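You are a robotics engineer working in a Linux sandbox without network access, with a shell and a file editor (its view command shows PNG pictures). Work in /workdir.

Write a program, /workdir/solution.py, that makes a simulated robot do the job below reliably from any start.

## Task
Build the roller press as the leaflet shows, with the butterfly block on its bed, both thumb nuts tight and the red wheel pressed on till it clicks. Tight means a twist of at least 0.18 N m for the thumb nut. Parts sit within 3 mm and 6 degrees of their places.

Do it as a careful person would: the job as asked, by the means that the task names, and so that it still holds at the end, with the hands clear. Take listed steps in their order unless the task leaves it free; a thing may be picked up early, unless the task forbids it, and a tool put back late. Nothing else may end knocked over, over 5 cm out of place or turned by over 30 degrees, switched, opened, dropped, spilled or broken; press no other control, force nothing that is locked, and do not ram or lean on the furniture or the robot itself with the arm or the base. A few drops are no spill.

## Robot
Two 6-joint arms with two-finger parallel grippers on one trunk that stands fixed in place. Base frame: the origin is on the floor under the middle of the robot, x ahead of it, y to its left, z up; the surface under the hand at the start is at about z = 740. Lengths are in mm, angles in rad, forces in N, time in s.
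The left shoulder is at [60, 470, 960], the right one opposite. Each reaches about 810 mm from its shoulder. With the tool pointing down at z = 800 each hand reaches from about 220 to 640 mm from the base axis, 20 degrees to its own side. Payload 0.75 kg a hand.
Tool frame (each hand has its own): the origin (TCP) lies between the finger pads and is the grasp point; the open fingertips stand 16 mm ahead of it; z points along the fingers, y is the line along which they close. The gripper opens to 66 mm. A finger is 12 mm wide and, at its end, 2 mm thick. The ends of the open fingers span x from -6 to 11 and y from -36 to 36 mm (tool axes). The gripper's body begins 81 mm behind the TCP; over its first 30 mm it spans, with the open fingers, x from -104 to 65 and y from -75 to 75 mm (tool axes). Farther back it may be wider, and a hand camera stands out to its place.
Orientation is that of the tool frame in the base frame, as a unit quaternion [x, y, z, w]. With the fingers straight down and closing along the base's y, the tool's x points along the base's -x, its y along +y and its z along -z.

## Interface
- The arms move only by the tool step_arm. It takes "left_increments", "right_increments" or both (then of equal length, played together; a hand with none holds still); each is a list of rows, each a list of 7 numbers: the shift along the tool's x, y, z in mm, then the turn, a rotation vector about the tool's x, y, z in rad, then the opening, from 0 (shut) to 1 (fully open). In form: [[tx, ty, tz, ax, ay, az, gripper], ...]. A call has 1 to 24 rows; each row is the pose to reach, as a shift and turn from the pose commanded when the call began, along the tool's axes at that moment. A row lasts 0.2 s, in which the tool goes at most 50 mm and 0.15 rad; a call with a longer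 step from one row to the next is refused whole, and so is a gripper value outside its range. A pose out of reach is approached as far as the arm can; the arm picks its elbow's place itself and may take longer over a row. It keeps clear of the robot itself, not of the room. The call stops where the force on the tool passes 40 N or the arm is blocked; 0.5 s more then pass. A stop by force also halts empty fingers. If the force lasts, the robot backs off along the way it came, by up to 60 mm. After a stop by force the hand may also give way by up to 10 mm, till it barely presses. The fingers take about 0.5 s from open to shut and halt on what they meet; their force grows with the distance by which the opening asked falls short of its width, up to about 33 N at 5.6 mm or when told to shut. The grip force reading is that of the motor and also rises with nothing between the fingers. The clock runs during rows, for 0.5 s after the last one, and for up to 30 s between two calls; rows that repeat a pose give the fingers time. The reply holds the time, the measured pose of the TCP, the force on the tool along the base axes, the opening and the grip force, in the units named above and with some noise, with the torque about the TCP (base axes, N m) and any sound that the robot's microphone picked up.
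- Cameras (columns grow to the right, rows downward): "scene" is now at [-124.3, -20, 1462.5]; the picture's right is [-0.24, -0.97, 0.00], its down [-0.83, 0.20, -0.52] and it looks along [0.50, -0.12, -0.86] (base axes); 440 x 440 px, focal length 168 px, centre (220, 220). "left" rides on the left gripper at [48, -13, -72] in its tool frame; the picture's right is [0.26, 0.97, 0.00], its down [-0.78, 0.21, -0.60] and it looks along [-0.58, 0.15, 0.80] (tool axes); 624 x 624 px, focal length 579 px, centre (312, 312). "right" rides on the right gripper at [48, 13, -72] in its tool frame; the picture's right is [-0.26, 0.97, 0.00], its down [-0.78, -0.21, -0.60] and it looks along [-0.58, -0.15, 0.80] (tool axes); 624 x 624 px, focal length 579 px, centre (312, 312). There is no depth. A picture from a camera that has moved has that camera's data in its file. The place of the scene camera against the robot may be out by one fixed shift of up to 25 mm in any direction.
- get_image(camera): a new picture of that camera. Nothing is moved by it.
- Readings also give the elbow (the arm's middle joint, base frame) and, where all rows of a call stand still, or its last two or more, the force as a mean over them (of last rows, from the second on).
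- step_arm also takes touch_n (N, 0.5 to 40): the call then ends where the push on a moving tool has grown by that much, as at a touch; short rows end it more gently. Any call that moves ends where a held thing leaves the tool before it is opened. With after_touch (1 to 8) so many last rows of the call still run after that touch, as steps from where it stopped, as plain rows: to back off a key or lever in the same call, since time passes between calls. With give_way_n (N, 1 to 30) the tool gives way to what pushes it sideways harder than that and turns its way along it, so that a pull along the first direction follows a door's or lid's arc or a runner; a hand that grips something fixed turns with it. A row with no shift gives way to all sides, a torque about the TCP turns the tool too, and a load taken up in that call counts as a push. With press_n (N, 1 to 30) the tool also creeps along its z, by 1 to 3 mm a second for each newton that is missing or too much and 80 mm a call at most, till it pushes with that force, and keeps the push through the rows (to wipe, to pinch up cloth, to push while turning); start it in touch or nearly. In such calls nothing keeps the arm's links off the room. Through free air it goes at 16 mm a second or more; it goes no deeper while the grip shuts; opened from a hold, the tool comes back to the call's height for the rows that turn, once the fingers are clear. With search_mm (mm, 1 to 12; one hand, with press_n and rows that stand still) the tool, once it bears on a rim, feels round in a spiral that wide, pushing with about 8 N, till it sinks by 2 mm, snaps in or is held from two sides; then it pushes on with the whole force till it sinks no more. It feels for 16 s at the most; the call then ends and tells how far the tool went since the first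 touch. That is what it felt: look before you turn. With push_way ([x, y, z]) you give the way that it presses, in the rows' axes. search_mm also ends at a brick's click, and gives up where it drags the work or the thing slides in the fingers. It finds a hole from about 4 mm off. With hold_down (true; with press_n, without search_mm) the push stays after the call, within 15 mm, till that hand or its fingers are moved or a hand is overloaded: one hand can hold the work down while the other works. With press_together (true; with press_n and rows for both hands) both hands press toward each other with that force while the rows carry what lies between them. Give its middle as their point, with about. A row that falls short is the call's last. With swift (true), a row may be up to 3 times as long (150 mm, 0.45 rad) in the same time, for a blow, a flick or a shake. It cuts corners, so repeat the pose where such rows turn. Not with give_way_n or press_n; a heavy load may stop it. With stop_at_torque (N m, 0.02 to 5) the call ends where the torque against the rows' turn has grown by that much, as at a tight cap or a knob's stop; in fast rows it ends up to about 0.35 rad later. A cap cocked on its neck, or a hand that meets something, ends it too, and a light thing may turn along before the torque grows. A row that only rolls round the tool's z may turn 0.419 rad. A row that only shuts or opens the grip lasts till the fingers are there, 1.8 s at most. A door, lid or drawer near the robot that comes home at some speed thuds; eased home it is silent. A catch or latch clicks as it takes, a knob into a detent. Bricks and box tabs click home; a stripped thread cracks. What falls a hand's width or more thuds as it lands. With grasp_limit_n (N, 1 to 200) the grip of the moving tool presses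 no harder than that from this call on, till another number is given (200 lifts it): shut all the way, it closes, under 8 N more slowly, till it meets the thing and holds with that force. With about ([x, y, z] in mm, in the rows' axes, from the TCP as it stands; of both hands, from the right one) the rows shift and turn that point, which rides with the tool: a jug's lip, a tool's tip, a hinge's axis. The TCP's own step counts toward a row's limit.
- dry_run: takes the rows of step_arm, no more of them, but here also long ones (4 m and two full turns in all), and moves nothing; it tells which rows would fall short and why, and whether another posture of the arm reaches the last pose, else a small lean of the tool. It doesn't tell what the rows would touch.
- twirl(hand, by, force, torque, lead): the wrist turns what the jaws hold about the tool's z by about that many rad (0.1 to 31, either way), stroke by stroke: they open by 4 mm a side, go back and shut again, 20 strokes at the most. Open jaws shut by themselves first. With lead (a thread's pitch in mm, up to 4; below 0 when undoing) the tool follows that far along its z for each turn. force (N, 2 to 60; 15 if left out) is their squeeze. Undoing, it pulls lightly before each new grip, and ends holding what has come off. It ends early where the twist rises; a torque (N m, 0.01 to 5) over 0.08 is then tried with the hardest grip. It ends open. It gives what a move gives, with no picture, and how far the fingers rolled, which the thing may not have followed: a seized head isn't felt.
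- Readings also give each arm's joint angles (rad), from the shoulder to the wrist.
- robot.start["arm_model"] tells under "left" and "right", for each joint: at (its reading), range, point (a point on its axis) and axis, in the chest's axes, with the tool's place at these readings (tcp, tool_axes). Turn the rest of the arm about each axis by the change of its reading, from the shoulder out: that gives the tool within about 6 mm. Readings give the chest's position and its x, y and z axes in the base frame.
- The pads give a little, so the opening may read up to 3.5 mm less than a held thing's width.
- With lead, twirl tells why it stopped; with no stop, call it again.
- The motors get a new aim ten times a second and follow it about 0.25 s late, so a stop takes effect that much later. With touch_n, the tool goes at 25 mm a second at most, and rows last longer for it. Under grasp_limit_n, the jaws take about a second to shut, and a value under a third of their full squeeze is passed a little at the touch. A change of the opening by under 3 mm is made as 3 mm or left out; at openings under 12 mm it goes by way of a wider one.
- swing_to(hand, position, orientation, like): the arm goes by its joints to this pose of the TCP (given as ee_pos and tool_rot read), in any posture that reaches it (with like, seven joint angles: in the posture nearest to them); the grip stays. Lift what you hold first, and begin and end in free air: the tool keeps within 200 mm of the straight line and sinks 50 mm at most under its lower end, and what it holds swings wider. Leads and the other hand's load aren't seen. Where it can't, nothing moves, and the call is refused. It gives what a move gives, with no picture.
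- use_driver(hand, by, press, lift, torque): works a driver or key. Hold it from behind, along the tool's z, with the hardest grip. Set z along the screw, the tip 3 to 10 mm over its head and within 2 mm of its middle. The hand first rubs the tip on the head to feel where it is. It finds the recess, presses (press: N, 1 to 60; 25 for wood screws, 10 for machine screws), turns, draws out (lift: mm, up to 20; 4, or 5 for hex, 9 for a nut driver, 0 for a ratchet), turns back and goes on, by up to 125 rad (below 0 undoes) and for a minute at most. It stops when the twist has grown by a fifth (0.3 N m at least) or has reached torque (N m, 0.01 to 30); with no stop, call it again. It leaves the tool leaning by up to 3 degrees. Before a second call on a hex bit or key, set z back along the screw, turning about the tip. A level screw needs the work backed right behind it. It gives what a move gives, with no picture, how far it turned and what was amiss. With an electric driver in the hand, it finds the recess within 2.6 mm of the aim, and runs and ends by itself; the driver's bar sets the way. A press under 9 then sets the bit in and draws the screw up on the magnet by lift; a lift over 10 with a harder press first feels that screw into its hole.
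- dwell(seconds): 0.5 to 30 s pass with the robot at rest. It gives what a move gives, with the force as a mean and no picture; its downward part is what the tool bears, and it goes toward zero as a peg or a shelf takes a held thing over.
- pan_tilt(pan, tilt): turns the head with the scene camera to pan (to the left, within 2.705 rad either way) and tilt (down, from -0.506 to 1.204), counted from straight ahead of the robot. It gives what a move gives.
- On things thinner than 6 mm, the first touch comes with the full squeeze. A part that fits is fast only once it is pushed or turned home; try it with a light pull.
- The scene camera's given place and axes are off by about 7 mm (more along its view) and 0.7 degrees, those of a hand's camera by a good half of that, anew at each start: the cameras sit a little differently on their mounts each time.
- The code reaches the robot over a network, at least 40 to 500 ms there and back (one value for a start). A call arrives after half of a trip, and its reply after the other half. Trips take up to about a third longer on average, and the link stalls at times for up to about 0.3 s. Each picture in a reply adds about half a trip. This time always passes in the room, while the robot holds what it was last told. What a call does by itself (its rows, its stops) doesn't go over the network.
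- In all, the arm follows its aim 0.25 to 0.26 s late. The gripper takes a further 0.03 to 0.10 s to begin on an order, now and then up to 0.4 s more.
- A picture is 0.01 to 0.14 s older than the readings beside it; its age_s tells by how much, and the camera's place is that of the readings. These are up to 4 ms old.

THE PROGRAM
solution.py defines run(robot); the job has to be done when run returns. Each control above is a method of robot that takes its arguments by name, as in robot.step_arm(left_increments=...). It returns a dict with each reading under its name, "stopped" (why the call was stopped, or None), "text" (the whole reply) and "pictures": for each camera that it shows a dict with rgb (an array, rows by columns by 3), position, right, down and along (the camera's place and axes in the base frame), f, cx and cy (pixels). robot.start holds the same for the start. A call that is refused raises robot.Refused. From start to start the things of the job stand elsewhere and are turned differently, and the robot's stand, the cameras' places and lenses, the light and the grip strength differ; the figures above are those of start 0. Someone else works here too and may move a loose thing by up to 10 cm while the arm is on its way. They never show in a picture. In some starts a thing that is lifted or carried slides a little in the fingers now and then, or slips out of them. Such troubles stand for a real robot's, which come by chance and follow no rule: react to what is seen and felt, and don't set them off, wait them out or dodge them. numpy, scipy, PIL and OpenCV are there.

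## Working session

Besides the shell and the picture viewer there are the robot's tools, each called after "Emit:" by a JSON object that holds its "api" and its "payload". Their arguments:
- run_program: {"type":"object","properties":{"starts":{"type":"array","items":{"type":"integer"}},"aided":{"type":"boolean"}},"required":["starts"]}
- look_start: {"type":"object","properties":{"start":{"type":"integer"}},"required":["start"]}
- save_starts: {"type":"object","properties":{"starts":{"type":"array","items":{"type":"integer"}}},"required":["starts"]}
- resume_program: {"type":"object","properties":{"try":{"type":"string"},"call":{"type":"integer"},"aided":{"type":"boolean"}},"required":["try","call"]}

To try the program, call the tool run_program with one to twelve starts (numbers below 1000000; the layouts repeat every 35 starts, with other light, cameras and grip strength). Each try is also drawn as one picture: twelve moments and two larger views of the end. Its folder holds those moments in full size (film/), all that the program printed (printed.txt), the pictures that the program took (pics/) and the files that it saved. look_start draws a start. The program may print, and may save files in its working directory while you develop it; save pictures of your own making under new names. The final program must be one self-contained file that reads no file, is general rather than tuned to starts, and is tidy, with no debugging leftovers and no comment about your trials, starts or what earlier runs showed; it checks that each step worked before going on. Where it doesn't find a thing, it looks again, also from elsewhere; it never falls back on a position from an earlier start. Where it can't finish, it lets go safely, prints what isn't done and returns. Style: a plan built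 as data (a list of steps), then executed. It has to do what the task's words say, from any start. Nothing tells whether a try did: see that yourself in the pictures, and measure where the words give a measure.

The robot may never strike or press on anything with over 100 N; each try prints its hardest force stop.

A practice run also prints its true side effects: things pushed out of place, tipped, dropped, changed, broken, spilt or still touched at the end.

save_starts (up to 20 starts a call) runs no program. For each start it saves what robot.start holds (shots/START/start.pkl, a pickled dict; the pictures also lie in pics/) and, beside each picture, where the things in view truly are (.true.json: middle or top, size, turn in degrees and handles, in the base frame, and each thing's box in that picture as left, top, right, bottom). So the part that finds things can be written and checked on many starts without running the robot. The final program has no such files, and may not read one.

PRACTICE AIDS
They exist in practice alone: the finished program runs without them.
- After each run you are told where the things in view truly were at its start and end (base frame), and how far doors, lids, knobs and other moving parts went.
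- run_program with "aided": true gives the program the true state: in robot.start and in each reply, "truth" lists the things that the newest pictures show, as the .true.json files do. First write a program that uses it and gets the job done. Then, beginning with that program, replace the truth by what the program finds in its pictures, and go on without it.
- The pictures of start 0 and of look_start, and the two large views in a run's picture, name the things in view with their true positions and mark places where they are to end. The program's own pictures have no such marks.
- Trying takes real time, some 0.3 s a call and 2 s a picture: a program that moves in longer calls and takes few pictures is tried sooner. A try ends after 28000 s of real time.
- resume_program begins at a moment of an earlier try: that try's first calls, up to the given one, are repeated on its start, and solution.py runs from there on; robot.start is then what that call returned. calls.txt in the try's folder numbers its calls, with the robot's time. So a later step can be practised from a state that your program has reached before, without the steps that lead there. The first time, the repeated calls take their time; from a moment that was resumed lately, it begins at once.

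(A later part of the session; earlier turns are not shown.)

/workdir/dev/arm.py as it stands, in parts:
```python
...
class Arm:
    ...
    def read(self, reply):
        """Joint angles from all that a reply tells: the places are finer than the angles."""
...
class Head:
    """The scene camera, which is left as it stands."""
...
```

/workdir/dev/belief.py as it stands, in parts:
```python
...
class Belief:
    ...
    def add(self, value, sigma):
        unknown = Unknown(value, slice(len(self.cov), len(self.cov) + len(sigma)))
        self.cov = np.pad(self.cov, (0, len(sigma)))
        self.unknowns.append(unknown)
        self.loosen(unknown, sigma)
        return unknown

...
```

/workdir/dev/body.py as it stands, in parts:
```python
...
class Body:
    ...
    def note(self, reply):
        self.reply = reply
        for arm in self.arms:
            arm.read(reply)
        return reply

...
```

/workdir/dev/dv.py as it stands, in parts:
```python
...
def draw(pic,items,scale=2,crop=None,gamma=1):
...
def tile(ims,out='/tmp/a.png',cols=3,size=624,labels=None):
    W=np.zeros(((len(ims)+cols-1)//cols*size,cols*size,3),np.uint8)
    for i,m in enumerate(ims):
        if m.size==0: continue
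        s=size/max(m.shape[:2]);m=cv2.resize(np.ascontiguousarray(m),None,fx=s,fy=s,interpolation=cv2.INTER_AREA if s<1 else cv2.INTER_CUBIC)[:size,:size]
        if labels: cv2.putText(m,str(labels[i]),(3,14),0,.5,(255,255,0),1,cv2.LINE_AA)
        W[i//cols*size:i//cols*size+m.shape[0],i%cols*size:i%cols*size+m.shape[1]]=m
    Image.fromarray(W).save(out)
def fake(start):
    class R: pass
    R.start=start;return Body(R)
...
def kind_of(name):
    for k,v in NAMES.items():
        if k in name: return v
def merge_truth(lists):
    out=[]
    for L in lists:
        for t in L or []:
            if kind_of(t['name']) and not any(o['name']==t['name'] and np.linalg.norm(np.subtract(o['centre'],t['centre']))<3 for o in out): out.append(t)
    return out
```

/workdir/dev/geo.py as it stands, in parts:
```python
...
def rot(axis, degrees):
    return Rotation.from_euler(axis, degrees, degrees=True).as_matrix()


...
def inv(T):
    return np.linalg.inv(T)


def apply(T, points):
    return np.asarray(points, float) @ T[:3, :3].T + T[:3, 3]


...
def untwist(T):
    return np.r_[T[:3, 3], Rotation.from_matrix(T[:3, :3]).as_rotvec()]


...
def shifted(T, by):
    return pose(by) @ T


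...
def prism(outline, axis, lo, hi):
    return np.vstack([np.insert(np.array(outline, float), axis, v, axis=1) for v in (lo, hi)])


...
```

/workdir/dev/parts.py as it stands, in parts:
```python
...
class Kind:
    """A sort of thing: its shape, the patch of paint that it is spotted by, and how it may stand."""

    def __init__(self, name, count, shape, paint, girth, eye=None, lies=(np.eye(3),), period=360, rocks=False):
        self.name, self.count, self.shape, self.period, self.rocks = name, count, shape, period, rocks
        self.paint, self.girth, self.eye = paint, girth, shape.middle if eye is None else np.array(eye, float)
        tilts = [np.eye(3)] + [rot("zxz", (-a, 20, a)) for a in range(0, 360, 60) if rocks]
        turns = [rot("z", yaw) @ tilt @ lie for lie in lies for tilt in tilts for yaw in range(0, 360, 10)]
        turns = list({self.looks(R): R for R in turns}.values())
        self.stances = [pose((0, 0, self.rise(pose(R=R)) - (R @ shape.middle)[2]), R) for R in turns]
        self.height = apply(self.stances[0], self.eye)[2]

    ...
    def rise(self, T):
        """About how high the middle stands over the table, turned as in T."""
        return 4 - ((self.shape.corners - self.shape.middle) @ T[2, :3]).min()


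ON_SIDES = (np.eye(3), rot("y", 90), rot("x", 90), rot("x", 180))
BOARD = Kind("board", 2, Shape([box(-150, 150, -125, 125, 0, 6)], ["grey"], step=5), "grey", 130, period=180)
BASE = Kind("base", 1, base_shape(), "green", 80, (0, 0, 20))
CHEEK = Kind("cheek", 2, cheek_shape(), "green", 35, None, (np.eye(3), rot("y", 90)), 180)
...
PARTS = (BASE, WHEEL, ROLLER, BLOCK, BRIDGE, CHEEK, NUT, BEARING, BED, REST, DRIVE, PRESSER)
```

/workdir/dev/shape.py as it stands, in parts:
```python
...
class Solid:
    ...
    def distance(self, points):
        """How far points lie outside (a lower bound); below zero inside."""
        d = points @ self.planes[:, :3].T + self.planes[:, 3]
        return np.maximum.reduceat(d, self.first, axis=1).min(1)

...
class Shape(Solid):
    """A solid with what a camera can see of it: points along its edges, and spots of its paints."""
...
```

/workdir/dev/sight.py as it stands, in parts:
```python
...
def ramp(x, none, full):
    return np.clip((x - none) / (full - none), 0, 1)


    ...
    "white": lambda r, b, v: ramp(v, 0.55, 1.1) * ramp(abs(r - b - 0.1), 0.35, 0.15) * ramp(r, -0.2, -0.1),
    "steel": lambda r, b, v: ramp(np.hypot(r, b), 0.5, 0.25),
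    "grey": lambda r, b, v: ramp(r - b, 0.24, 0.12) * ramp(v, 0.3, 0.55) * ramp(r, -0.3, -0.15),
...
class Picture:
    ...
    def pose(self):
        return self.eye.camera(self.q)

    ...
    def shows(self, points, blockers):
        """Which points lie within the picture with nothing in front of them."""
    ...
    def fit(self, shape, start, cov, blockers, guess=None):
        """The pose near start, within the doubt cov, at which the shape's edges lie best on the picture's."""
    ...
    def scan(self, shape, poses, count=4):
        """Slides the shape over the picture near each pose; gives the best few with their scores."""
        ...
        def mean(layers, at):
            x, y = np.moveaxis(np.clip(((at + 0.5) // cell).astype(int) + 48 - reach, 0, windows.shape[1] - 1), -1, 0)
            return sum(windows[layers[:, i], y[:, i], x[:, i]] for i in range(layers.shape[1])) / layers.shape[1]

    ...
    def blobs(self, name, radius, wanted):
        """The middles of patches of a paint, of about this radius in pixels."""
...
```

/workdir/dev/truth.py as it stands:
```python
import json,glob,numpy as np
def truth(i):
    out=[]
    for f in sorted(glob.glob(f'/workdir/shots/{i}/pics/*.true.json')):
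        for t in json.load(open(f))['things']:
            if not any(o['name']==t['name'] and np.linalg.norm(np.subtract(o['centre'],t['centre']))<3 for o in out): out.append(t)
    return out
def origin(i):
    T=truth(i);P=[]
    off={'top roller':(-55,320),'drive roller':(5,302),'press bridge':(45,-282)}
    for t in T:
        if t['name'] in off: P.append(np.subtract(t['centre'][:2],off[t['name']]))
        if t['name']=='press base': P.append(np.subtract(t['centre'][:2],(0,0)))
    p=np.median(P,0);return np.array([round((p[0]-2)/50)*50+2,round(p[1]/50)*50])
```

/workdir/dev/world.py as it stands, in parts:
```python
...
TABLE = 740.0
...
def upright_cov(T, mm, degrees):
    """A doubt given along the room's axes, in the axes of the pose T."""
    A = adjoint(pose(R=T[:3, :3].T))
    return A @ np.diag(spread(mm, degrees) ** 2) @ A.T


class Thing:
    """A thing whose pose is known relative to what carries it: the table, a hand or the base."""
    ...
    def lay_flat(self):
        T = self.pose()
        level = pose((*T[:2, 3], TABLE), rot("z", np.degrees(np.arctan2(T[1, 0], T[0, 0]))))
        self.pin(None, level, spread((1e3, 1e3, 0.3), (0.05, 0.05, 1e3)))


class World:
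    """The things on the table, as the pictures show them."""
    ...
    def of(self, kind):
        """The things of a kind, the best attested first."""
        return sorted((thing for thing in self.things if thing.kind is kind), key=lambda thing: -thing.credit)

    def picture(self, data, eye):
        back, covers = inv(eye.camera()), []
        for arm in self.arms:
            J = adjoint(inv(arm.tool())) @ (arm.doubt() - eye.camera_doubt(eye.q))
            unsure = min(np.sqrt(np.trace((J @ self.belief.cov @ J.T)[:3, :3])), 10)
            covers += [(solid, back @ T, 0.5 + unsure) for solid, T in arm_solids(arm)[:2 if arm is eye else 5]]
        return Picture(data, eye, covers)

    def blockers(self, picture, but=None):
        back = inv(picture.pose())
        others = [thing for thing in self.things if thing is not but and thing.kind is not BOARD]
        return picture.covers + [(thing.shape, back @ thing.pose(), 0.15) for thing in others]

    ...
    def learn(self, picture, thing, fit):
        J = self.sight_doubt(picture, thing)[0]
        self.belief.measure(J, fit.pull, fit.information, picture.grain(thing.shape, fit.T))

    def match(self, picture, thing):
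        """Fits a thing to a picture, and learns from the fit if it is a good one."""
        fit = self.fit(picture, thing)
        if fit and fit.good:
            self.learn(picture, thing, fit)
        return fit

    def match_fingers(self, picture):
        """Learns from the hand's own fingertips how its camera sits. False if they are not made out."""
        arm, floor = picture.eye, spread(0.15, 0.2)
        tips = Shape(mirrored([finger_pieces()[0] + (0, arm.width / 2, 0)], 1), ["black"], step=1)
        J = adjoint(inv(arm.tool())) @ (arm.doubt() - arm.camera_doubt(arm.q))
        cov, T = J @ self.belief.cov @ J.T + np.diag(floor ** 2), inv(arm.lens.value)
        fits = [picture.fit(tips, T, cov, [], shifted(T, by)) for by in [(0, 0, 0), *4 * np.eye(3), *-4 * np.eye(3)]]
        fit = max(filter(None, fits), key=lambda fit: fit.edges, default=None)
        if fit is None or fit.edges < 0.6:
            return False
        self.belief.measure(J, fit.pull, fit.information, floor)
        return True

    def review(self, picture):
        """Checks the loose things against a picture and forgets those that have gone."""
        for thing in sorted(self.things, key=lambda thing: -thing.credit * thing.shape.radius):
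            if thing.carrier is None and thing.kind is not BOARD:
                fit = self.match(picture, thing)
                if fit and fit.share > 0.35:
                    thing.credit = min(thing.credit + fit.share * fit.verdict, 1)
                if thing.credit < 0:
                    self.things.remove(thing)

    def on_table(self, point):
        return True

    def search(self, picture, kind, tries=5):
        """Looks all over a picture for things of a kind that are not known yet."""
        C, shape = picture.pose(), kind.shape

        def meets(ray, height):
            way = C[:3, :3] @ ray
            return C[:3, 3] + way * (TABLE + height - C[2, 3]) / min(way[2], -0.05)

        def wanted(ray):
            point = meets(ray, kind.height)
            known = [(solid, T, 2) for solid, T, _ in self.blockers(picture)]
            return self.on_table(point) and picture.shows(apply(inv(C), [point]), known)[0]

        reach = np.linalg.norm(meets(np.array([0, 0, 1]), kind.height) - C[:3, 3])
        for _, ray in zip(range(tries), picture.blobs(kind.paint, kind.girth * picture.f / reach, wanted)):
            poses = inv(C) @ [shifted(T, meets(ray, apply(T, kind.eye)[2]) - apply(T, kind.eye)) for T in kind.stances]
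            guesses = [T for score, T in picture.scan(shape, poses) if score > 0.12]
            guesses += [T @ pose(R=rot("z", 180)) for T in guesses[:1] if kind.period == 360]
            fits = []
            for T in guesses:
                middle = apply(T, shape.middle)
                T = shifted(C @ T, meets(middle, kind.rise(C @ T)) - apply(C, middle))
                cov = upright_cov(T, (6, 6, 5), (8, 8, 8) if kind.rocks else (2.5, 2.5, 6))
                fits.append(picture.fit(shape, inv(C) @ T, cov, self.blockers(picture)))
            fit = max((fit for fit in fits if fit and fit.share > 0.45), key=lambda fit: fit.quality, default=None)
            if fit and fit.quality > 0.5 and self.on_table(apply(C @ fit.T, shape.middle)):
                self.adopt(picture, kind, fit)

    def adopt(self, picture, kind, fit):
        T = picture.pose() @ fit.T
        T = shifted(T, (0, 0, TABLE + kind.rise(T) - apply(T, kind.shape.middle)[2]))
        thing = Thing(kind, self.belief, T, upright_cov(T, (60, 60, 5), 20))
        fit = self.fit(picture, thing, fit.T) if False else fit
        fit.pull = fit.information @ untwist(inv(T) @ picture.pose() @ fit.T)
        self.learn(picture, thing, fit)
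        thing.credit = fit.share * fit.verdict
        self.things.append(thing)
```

View /tmp/a.png

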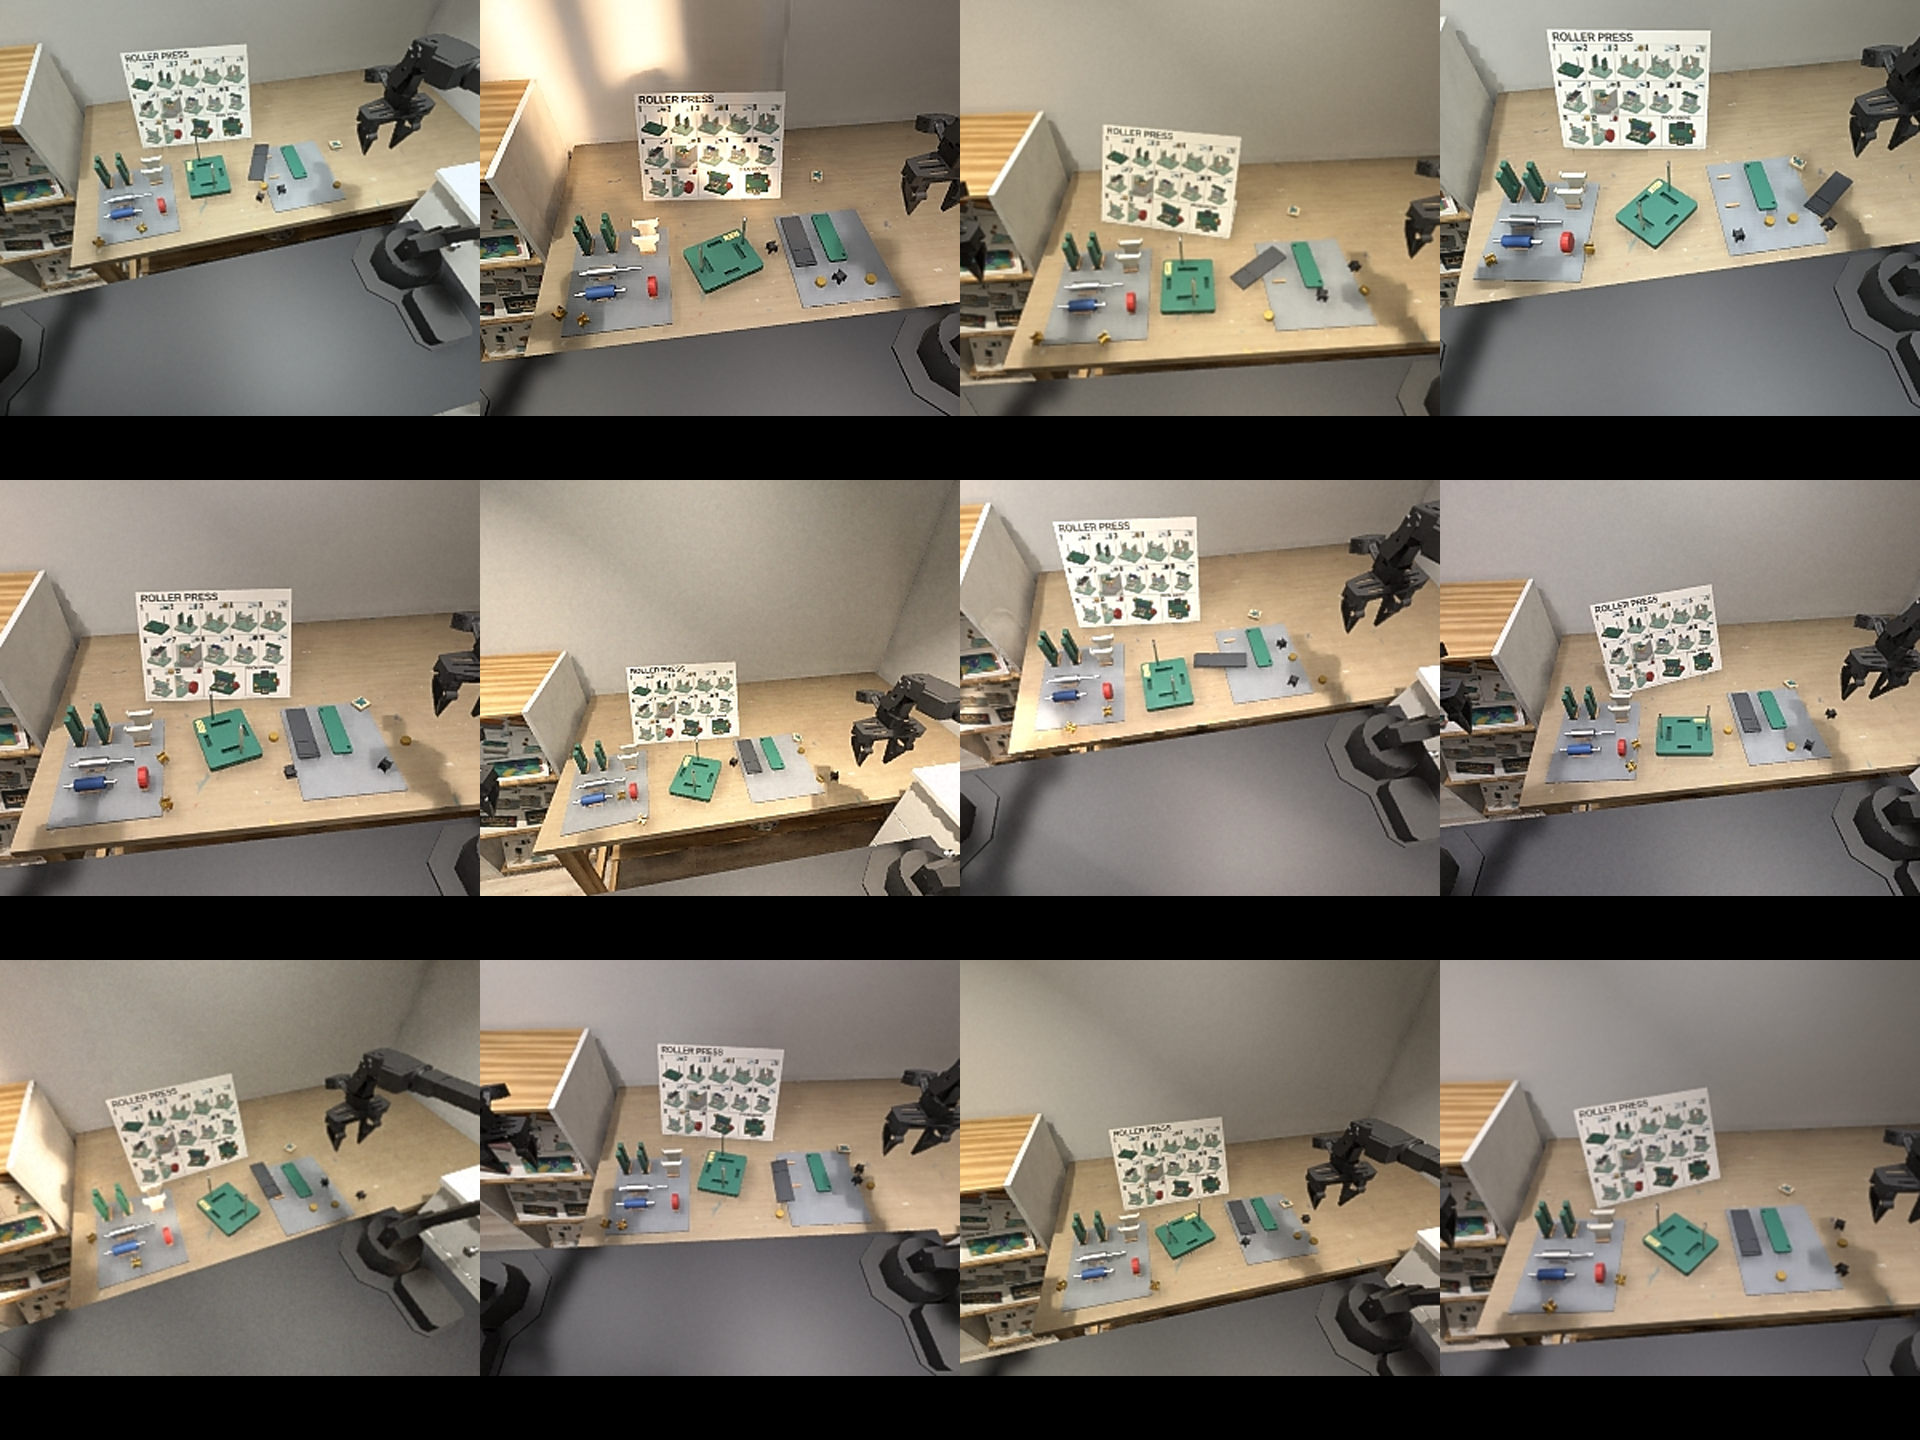

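```bash
cd /workdir/dev && python3 - <<'E'
t=open('parts.py').read()
t=t.replace('''        tilts = [np.eye(3)] + [rot("zxz", (-a, 20, a)) for a in range(0, 360, 60) if rocks]
        turns = [rot("z", yaw) @ tilt @ lie for lie in lies for tilt in tilts for yaw in range(0, 360, 10)]
''','''        tilts = [rot("zxz", (-a, 20, a)) for a in range(0, 360, 60) if rocks]
        turns = [rot("z", yaw) @ lie for lie in [*lies, *tilts] for yaw in range(0, 360, 10)]
''')
t=t.replace('''BASE = Kind(''','''LEAFLET = Kind("leaflet", 1, Shape([prism([(0, 0), (1, 0), (126, 269), (125, 269)], 1, -210, 210)], ["paper"], step=8), "paper", 170)
BASE = Kind(''')
open('parts.py','w').write(t)
t=open('sight.py').read()
t=t.replace('''    "steel":''','''    "paper": lambda r, b, v: ramp(v, 0.6, 1.1) * ramp(abs(r - b - 0.1), 0.35, 0.15),
    "steel":''')
open('sight.py','w').write(t)
t=open('world.py').read()
t=t.replace('''        return True

    def search''','''        return 200 < point[0] < 950 and abs(point[1]) < 750

    def search''').replace("        fit = self.fit(picture, thing, fit.T) if False else fit\n","")
open('world.py','w').write(t)
E
cat > /tmp/t2.py <<'E'
from dv import *
from truth import origin
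ims=[]
for s in (0,1,2,3,7,8,10,14,20,26,30,33):
    log,ctl,start=pickle.load(open(f'/workdir/runs/010_start{s}/log.pkl','rb'))
    B=fake(start);W=World(B.belief,B.arms);H=Head(B.belief,start);B.note(log[0][2])
    p=W.picture(log[0][3],H);t0=time.time()
    for k in (LEAFLET,BASE,BOARD): W.search(p,k)
    print(s,round(time.time()-t0,1),[(t.kind.name,round(float(t.credit),2),*(t.pose()[:2,3]-origin(s)).round().astype(int).tolist(),int(t.pose()[2,3]),*Rotation.from_matrix(t.pose()[:3,:3]).as_euler('xyz',True).round().astype(int).tolist()) for t in W.things])
    ims.append(draw(p,[(t.shape,inv(p.pose())@t.pose()) for t in W.things])[140:660,140:740])
tile(ims,cols=4,size=480)
E
python3 - < /tmp/t2.py
```

```text
0 1.1 [('leaflet', 0.48, 253, 30, 763, -3, -1, -8), ('leaflet', 0.23, -191, -33, 757, 5, -3, 2), ('leaflet', 0.4, -153, -17, 778, -11, 5, 172), ('leaflet', 0.31, -145, 108, 765, 6, 5, -170), ('board', 0.21, -66, 261, 750, -3, 0, -90)]
1 1.6 [('leaflet', 0.48, 259, 10, 758, -2, 1, -9), ('leaflet', 0.22, 317, -25, 749, -4, -2, 141), ('leaflet', 0.14, 416, -53, 756, 5, 0, 140), ('leaflet', 0.14, 161, -99, 744, 0, -5, 107), ('base', 0.39, 26, 9, 746, -1, 0, 110), ('board', 0.22, -22, 274, 752, 1, 3, 180), ('board', 0.38, 7, -284, 749, 1, 1, 180), ('board', 0.38, 7, -284, 749, 1, 1, 180)]
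2 1.6 [('leaflet', 0.54, 228, 116, 752, -1, 4, -16), ('leaflet', 0.27, 236, 148, 753, 1, 7, -13), ('leaflet', 0.12, 453, 181, 743, 0, -6, 171), ('base', 0.42, 3, 47, 745, 0, -2, 178), ('base', 0.09, 3, 47, 746, -1, -2, 178), ('board', 0.22, 11, 272, 753, 1, 2, 180), ('board', 0.11, -44, -288, 745, -2, 0, -179), ('board', 0.32, 1, -285, 749, -2, -1, -179), ('board', 0.22, 2, 272, 758, 4, 4, 178), ('board', 0.14, -46, 272, 751, -2, -2, 0)]
3 1.6 [('leaflet', 0.55, 247, 47, 750, 0, 4, -10), ('leaflet', 0.31, 470, 55, 777, -10, 4, -173), ('leaflet', 0.14, 216, -77, 749, 1, -6, 110), ('leaflet', 0.17, 251, 78, 751, 2, 0, -8), ('base', 0.47, 3, 13, 745, 0, -1, 131), ('base', 0.28, 1, 13, 747, -1, 2, -48), ('board', 0.32, 8, 310, 745, -2, 0, -11), ('board', 0.34, -11, -265, 747, 0, 1, -1), ('board', 0.13, 198, 635, 747, -1, 1, -91)]
7 1.4 [('leaflet', 0.54, 210, 11, 753, 1, 4, -4), ('leaflet', 0.26, 459, 41, 769, -7, 3, -171), ('leaflet', 0.3, 212, 12, 750, -2, 2, -6), ('leaflet', 0.27, -118, -270, 746, -2, 2, 150), ('base', 0.47, 56, 3, 747, -1, -2, -167), ('board', 0.3, 6, 286, 757, -2, -3, -1), ('board', 0.19, -43, 287, 752, -1, -2, -1), ('board', 0.28, -8, 287, 749, -1, -4, -179)]
8 1.3 [('leaflet', 0.49, 167, 17, 757, -3, 2, -6), ('leaflet', 0.14, 237, -130, 749, 2, 2, 122), ('leaflet', 0.27, 426, 49, 766, -6, 2, -172), ('leaflet', 0.19, -235, -634, 752, 2, -1, -148), ('leaflet', 0.16, 159, -92, 747, -1, 2, 135), ('base', 0.4, -27, 1, 748, 0, -1, 157), ('base', 0.29, -26, 2, 747, 1, 0, -22), ('board', 0.33, -9, -298, 752, 2, -2, 178), ('board', 0.12, 171, 702, 749, -1, -2, -147), ('board', 0.17, -63, 315, 759, -7, 1, -86), ('board', 0.33, -9, -298, 752, 2, -2, 178)]
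10 1.6 [('leaflet', 0.36, 529, 73, 750, 0, -1, 171), ('leaflet', 0.16, 295, 147, 745, 1, 0, -9), ('leaflet', 0.22, 566, 103, 754, -4, 4, 179), ('leaflet', 0.13, 103, 174, 750, -2, 4, -138), ('leaflet', 0.09, 310, 73, 757, 2, 0, -131), ('base', 0.47, -42, 59, 751, -1, 1, -178), ('board', 0.28, 8, -266, 744, -1, 0, 180), ('board', 0.16, -54, 383, 758, -6, -3, -178), ('board', 0.16, -55, 383, 758, -5, -3, -178)]
14 1.3 [('leaflet', 0.46, 236, 31, 754, -1, 5, 8), ('leaflet', 0.28, 229, 67, 754, -2, 1, 7), ('leaflet', 0.24, 125, -206, 759, -3, 0, 100), ('leaflet', 0.25, 117, -192, 761, -6, -7, 84), ('base', 0.44, -22, 7, 744, 0, 0, 83), ('base', 0.26, -23, 7, 746, 0, 0, -97), ('board', 0.32, 15, 271, 754, 1, -4, -5), ('board', 0.28, -7, -291, 745, 1, -1, 179), ('board', 0.14, 342, 574, 761, -4, -5, -3)]
20 1.4 [('leaflet', 0.47, 198, 32, 751, -1, 3, 5), ('leaflet', 0.14, 478, 80, 773, -10, 11, 176), ('leaflet', 0.24, 367, 608, 745, 0, -1, -94), ('leaflet', 0.13, 196, 559, 746, 0, -1, -64), ('leaflet', 0.33, 206, 42, 754, -3, 4, -2), ('base', 0.38, -1, -22, 747, -2, -1, -157), ('base', 0.39, -3, -21, 747, -2, -1, -158), ('board', 0.24, -24, 267, 750, 0, 2, 180), ('board', 0.35, -24, -284, 748, 0, -2, 0)]
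26 1.7 [('leaflet', 0.54, 219, 71, 751, -1, 3, -9), ('leaflet', 0.22, 490, 88, 772, -10, 11, -178), ('leaflet', 0.26, 530, 242, 752, -3, 4, 179), ('leaflet', 0.38, 219, 68, 752, 2, 6, -5), ('leaflet', 0.26, -150, 81, 762, -5, 1, -162), ('base', 0.4, 41, 57, 748, 0, -3, 165), ('base', 0.11, 41, 56, 748, 1, 2, -15), ('board', 0.29, -57, 294, 749, 0, -3, -179), ('board', 0.21, -52, -238, 751, -6, 0, -3), ('board', 0.32, -22, 293, 754, 1, 4, -180), ('board', 0.2, -22, -296, 748, 0, -1, 178), ('board', 0.1, 228, 644, 758, -2, 4, -178)]
30 1.3 [('leaflet', 0.46, 235, 21, 761, -3, 0, -3), ('leaflet', 0.24, 259, 42, 760, -6, 3, -13), ('leaflet', 0.3, 246, 26, 750, 1, 0, 2), ('leaflet', 0.09, -132, 685, 755, 4, 2, 157), ('base', 0.36, 65, 29, 746, 0, -1, 109), ('base', 0.21, 65, 30, 747, 1, -1, 110), ('board', 0.34, 27, 288, 756, 1, 5, 177), ('board', 0.27, 36, -289, 751, 2, 2, 177), ('board', 0.31, 10, 290, 749, 1, 1, -2), ('board', 0.31, 13, 290, 747, 1, 0, -3), ('board', 0.27, 36, -289, 751, 2, 2, 177)]
33 1.5 [('leaflet', 0.46, 254, 39, 757, -3, 2, 12), ('leaflet', 0.17, -15, 466, 755, -3, 4, -92), ('leaflet', 0.2, 86, -68, 759, 4, 0, 138), ('leaflet', 0.19, 564, 197, 754, 2, 7, -170), ('leaflet', 0.25, -123, -29, 759, -4, 1, 162), ('base', 0.39, 40, -5, 746, -1, 1, -135), ('base', 0.39, 38, -5, 748, -1, 0, -136), ('base', 0.39, 37, -5, 748, -1, 1, -136), ('board', 0.27, -7, 287, 751, 3, 3, -2), ('board', 0.21, -43, 290, 754, -1, 1, -1), ('board', 0.14, -50, -279, 755, 3, -3, 178), ('board', 0.27, -7, 288, 751, 3, 3, -2)]
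```

```bash
cd /workdir/dev && python3 - <<'E'
t=open('parts.py').read()
t=t.replace("period=360, rocks=False):","period=360, rocks=False, askew=180):").replace("for yaw in range(0, 360, 10)]\n        turns","for yaw in range(-askew, askew + 1, 10)]\n        turns")
t=t.replace('"grey", 130, period=180)','"grey", 130, period=180, askew=20)').replace('"paper", 170)','"paper", 170, askew=30)')
t=t.replace("self.name, self.count, self.shape, self.period, self.rocks = name, count, shape, period, rocks","self.name, self.count, self.shape, self.period, self.rocks = name, count, shape, period, rocks\n        self.fixed = askew < 180")
open('parts.py','w').write(t)
t=open('world.py').read()
i=t.index('    def review');
t=t[:i]+'''    def review(self, picture):
        """Checks the loose things against a picture and forgets those that have gone."""
        for thing in sorted(self.things, key=lambda thing: -thing.credit * thing.shape.radius):
            if thing.carrier is None:
                fit = self.match(picture, thing)
                if fit and fit.share > 0.35:
                    thing.credit = min(thing.credit + fit.share * fit.verdict, 1)
                if thing.credit < 0:
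                    self.things.remove(thing)

    def on_table(self, point):
        behind = [apply(inv(leaflet.pose()), point) for leaflet in self.of(LEAFLET)]
        return 200 < point[0] < 950 and abs(point[1]) < 750 and not any(x > -10 and abs(y) < 220 for x, y, _ in behind)

    def search(self, picture, kind, tries=5):
        """Looks all over a picture for things of a kind that are not known yet."""
        C, shape = picture.pose(), kind.shape

        def meets(ray, height):
            way = C[:3, :3] @ ray
            return C[:3, 3] + way * (TABLE + height - C[2, 3]) / min(way[2], -0.05)

        def wanted(ray):
            point = meets(ray, kind.height)
            known = [(solid, T, 2) for solid, T, _ in self.blockers(picture)]
            return self.on_table(point) and picture.shows(apply(inv(C), [point]), known)[0]

        reach = np.linalg.norm(meets(np.array([0, 0, 1]), kind.height) - C[:3, 3])
        fits = []
        for _, ray in zip(range(tries), picture.blobs(kind.paint, kind.girth * picture.f / reach, wanted)):
            poses = inv(C) @ [shifted(T, meets(ray, apply(T, kind.eye)[2]) - apply(T, kind.eye)) for T in kind.stances]
            guesses = [T for score, T in picture.scan(shape, poses) if score > 0.12]
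            guesses += [T @ pose(R=rot("z", 180)) for T in guesses[:1] if kind.period == 360 and not kind.fixed]
            for T in guesses:
                middle = apply(T, shape.middle)
                T = shifted(C @ T, meets(middle, kind.rise(C @ T)) - apply(C, middle))
                cov = upright_cov(T, np.array([1, 1, 0.7]) * (4 + shape.radius / 20), (8, 8, 8) if kind.rocks else (2.5, 2.5, 6))
                fits.append(picture.fit(shape, inv(C) @ T, cov, self.blockers(picture)))
        for fit in sorted(filter(None, fits), key=lambda fit: -fit.share * fit.verdict):
            if fit.share > 0.45 and fit.quality > 0.5 and self.on_table(apply(C @ fit.T, shape.middle)):
                self.adopt(picture, kind, fit)

    def adopt(self, picture, kind, fit):
        """Takes a find for a thing, unless a better one fills that space."""
        T, credit = picture.pose() @ fit.T, fit.share * fit.verdict
        rivals = [thing for thing in self.things if thing.kind.fixed == kind.fixed and clash(thing, kind, T)]
        if any(thing.credit >= credit for thing in rivals):
            return
        rest = shifted(T, (0, 0, TABLE + kind.rise(T) - apply(T, kind.shape.middle)[2]))
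        thing = Thing(kind, self.belief, rest, upright_cov(T, (60, 60, 5), 20))
        fit.pull = fit.information @ untwist(inv(rest) @ T)
        self.learn(picture, thing, fit)
        thing.credit = credit
        self.things = [other for other in self.things if other not in rivals] + [thing]


def clash(thing, kind, T):
    """Whether a thing of this kind at T would stand in much the same place as the thing."""
    A = inv(thing.pose()) @ T
    if kind.fixed:
        return kind is thing.kind and np.linalg.norm(A[:2, 3]) < 260
    inside = [(a.distance(apply(M, b.spots)) < 2).mean() for a, b, M in ((thing.shape, kind.shape, A), (kind.shape, thing.shape, inv(A)))]
    return max(inside) > 0.25
'''
t=t.replace('''        return sorted((thing for thing in self.things if thing.kind is kind), key=lambda thing: -thing.credit)''','''        return sorted((thing for thing in self.things if thing.kind is kind), key=lambda thing: -thing.credit)[:kind.count]

    def real(self):
        return [thing for thing in self.things if thing in self.of(thing.kind)]''')
t=t.replace("others = [thing for thing in self.things if thing is not but and thing.kind is not BOARD]","others = [thing for thing in self.real() if thing is not but and thing.kind is not BOARD and thing.credit > 0.3]")
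open('world.py','w').write(t)
E
cat > /tmp/t2.py <<'E'
from dv import *
from truth import origin
from multiprocessing import Pool
def one(s):
    log,ctl,start=pickle.load(open(f'/workdir/runs/010_start{s}/log.pkl','rb'))
    B=fake(start);W=World(B.belief,B.arms);H=Head(B.belief,start);B.note(log[0][2])
    p=W.picture(log[0][3],H);t0=time.time()
    for k in (LEAFLET,BASE,BOARD): W.search(p,k)
    for t in W.of(BASE): t.lay_flat()
    out=f'{s} scene '+' '.join(f"{t.kind.name[:3]}:{t.credit:.2f}@{(t.pose()[:2,3]-origin(s)).round().astype(int).tolist()}" for t in W.real())
    done=set();P=[]
    for tag,cam,rep,pic,tr in log[1:]:
        B.note(rep);a=getattr(B,cam)
        if cam not in done and W.match_fingers(W.picture(pic,a)): done.add(cam)
        p=W.picture(pic,a);W.review(p);p=W.picture(pic,a);P.append(p)
        for k in (*PARTS,BOARD):
            if sum(t.credit>0.6 for t in W.of(k))<k.count: W.search(p,k)
    T=merge_truth([l[4] for l in log]);out+=f'\n   {time.time()-t0:.0f}s';errs=[];used=[]
    for t in T:
        c=W.of(kind_of(t['name']));d=[np.linalg.norm(x.middle()-t['centre']) for x in c]
        if not d or min(d)>15: out+=f" MISS {t['name']}"
        else:
            x=c[np.argmin(d)];used.append(x);errs.append(x.middle()-t['centre'])
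            if x.credit<0.4: out+=f' weak {x.kind.name} {x.credit:.2f}'
    out+=f' mean {np.mean(errs,0)} max {np.abs(errs-np.mean(errs,0)).max(0)} false:'+' '.join(f'{t.kind.name}:{t.credit:.2f}' for t in W.things if t not in used and not t.kind.fixed)
    out+=' | '+' '.join(f"{t.kind.name[:3]}:{t.credit:.2f}@{(t.pose()[:3,3]-[*origin(s),740]).round().astype(int).tolist()}" for t in W.real() if t.kind.fixed)
    tile([draw(p,[(t.shape,inv(p.pose())@t.pose()) for t in W.things if t.kind is not BOARD],1) for p in P[-12:]],f'/tmp/s{s}.png',4,480)
    return out
with Pool(2) as P:
    for o in P.imap(one,[int(a) for a in sys.argv[1:]] or (0,1,2,3,7,8,10,14,20,26,30,33)): print(o)
E
cp /tmp/t2.py ./tdet.py; python3 tdet.py 0 10 20 26
```

```text
0 scene lea:0.56@[228, 30] bas:0.42@[59, 26] boa:0.36@[-10, 273] boa:0.32@[4, -298]
   57s MISS bed rest MISS slotted cheek weak bed rest 0.34 weak thumb nut 0.03 mean [ 4.56 -3.98  4.08] max [8.66 3.58 4.26] false:base:0.29 pressure block:0.09 bridge:0.49 bed rest:0.00 bed rest:0.16 drive roller:0.08 pressure block:0.11 cheek:0.42 bed rest:0.18 pressure block:0.16 pressure block:0.10 pressure block:0.09 bed rest:0.20 bed rest:0.14 pressure block:0.23 pressure block:0.16 pressure block:0.09 pressure block:0.15 bed rest:0.15 bed rest:0.13 | lea:1.00@[248, 33, 12] boa:1.00@[6, 277, 5] boa:0.82@[1, -286, 4]
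10 scene lea:0.55@[205, 111] bas:0.49@[-64, 48] boa:0.34@[-25, -260] boa:0.30@[-12, 295]
   54s MISS bed rest weak bed rest 0.23 mean [ 2.73 -4.61 -2.37] max [7.32 4.45 3.35] false:pressure block:0.19 pressure block:0.08 pressure block:0.09 bed rest:0.24 pressure block:0.15 pressure block:0.11 pressure block:0.13 pressure block:0.08 bed rest:0.12 pressure block:0.26 pressure block:0.08 pressure block:0.07 bed rest:0.14 pressure block:0.13 bed rest:0.11 | lea:0.99@[224, 91, 9] boa:1.00@[-2, -286, -3] boa:0.65@[8, 282, -3]
20 scene lea:0.54@[181, 33] bas:0.39@[0, -23] boa:0.35@[-26, -284] boa:0.29@[-25, 266]
   60s MISS bed rest mean [-3.78 -2.99 -1.18] max [8.32 2.62 5.06] false:bed rest:0.10 bed:0.13 pressure block:0.13 | lea:0.79@[184, 45, 8] boa:0.68@[-30, -278, -2] boa:1.00@[-2, 278, -2]
26 scene lea:0.56@[225, 72] bas:0.40@[55, 58] boa:0.33@[-14, 294] boa:0.23@[-43, -232]
   55s weak bed rest 0.27 mean [ 3.7   3.77 -2.41] max [3.87 2.47 4.14] false:drive roller:0.36 drive roller:0.09 thumb nut:0.10 | lea:1.00@[245, 59, 3] boa:0.99@[2, 285, -3] boa:0.68@[5, -278, -3]
```

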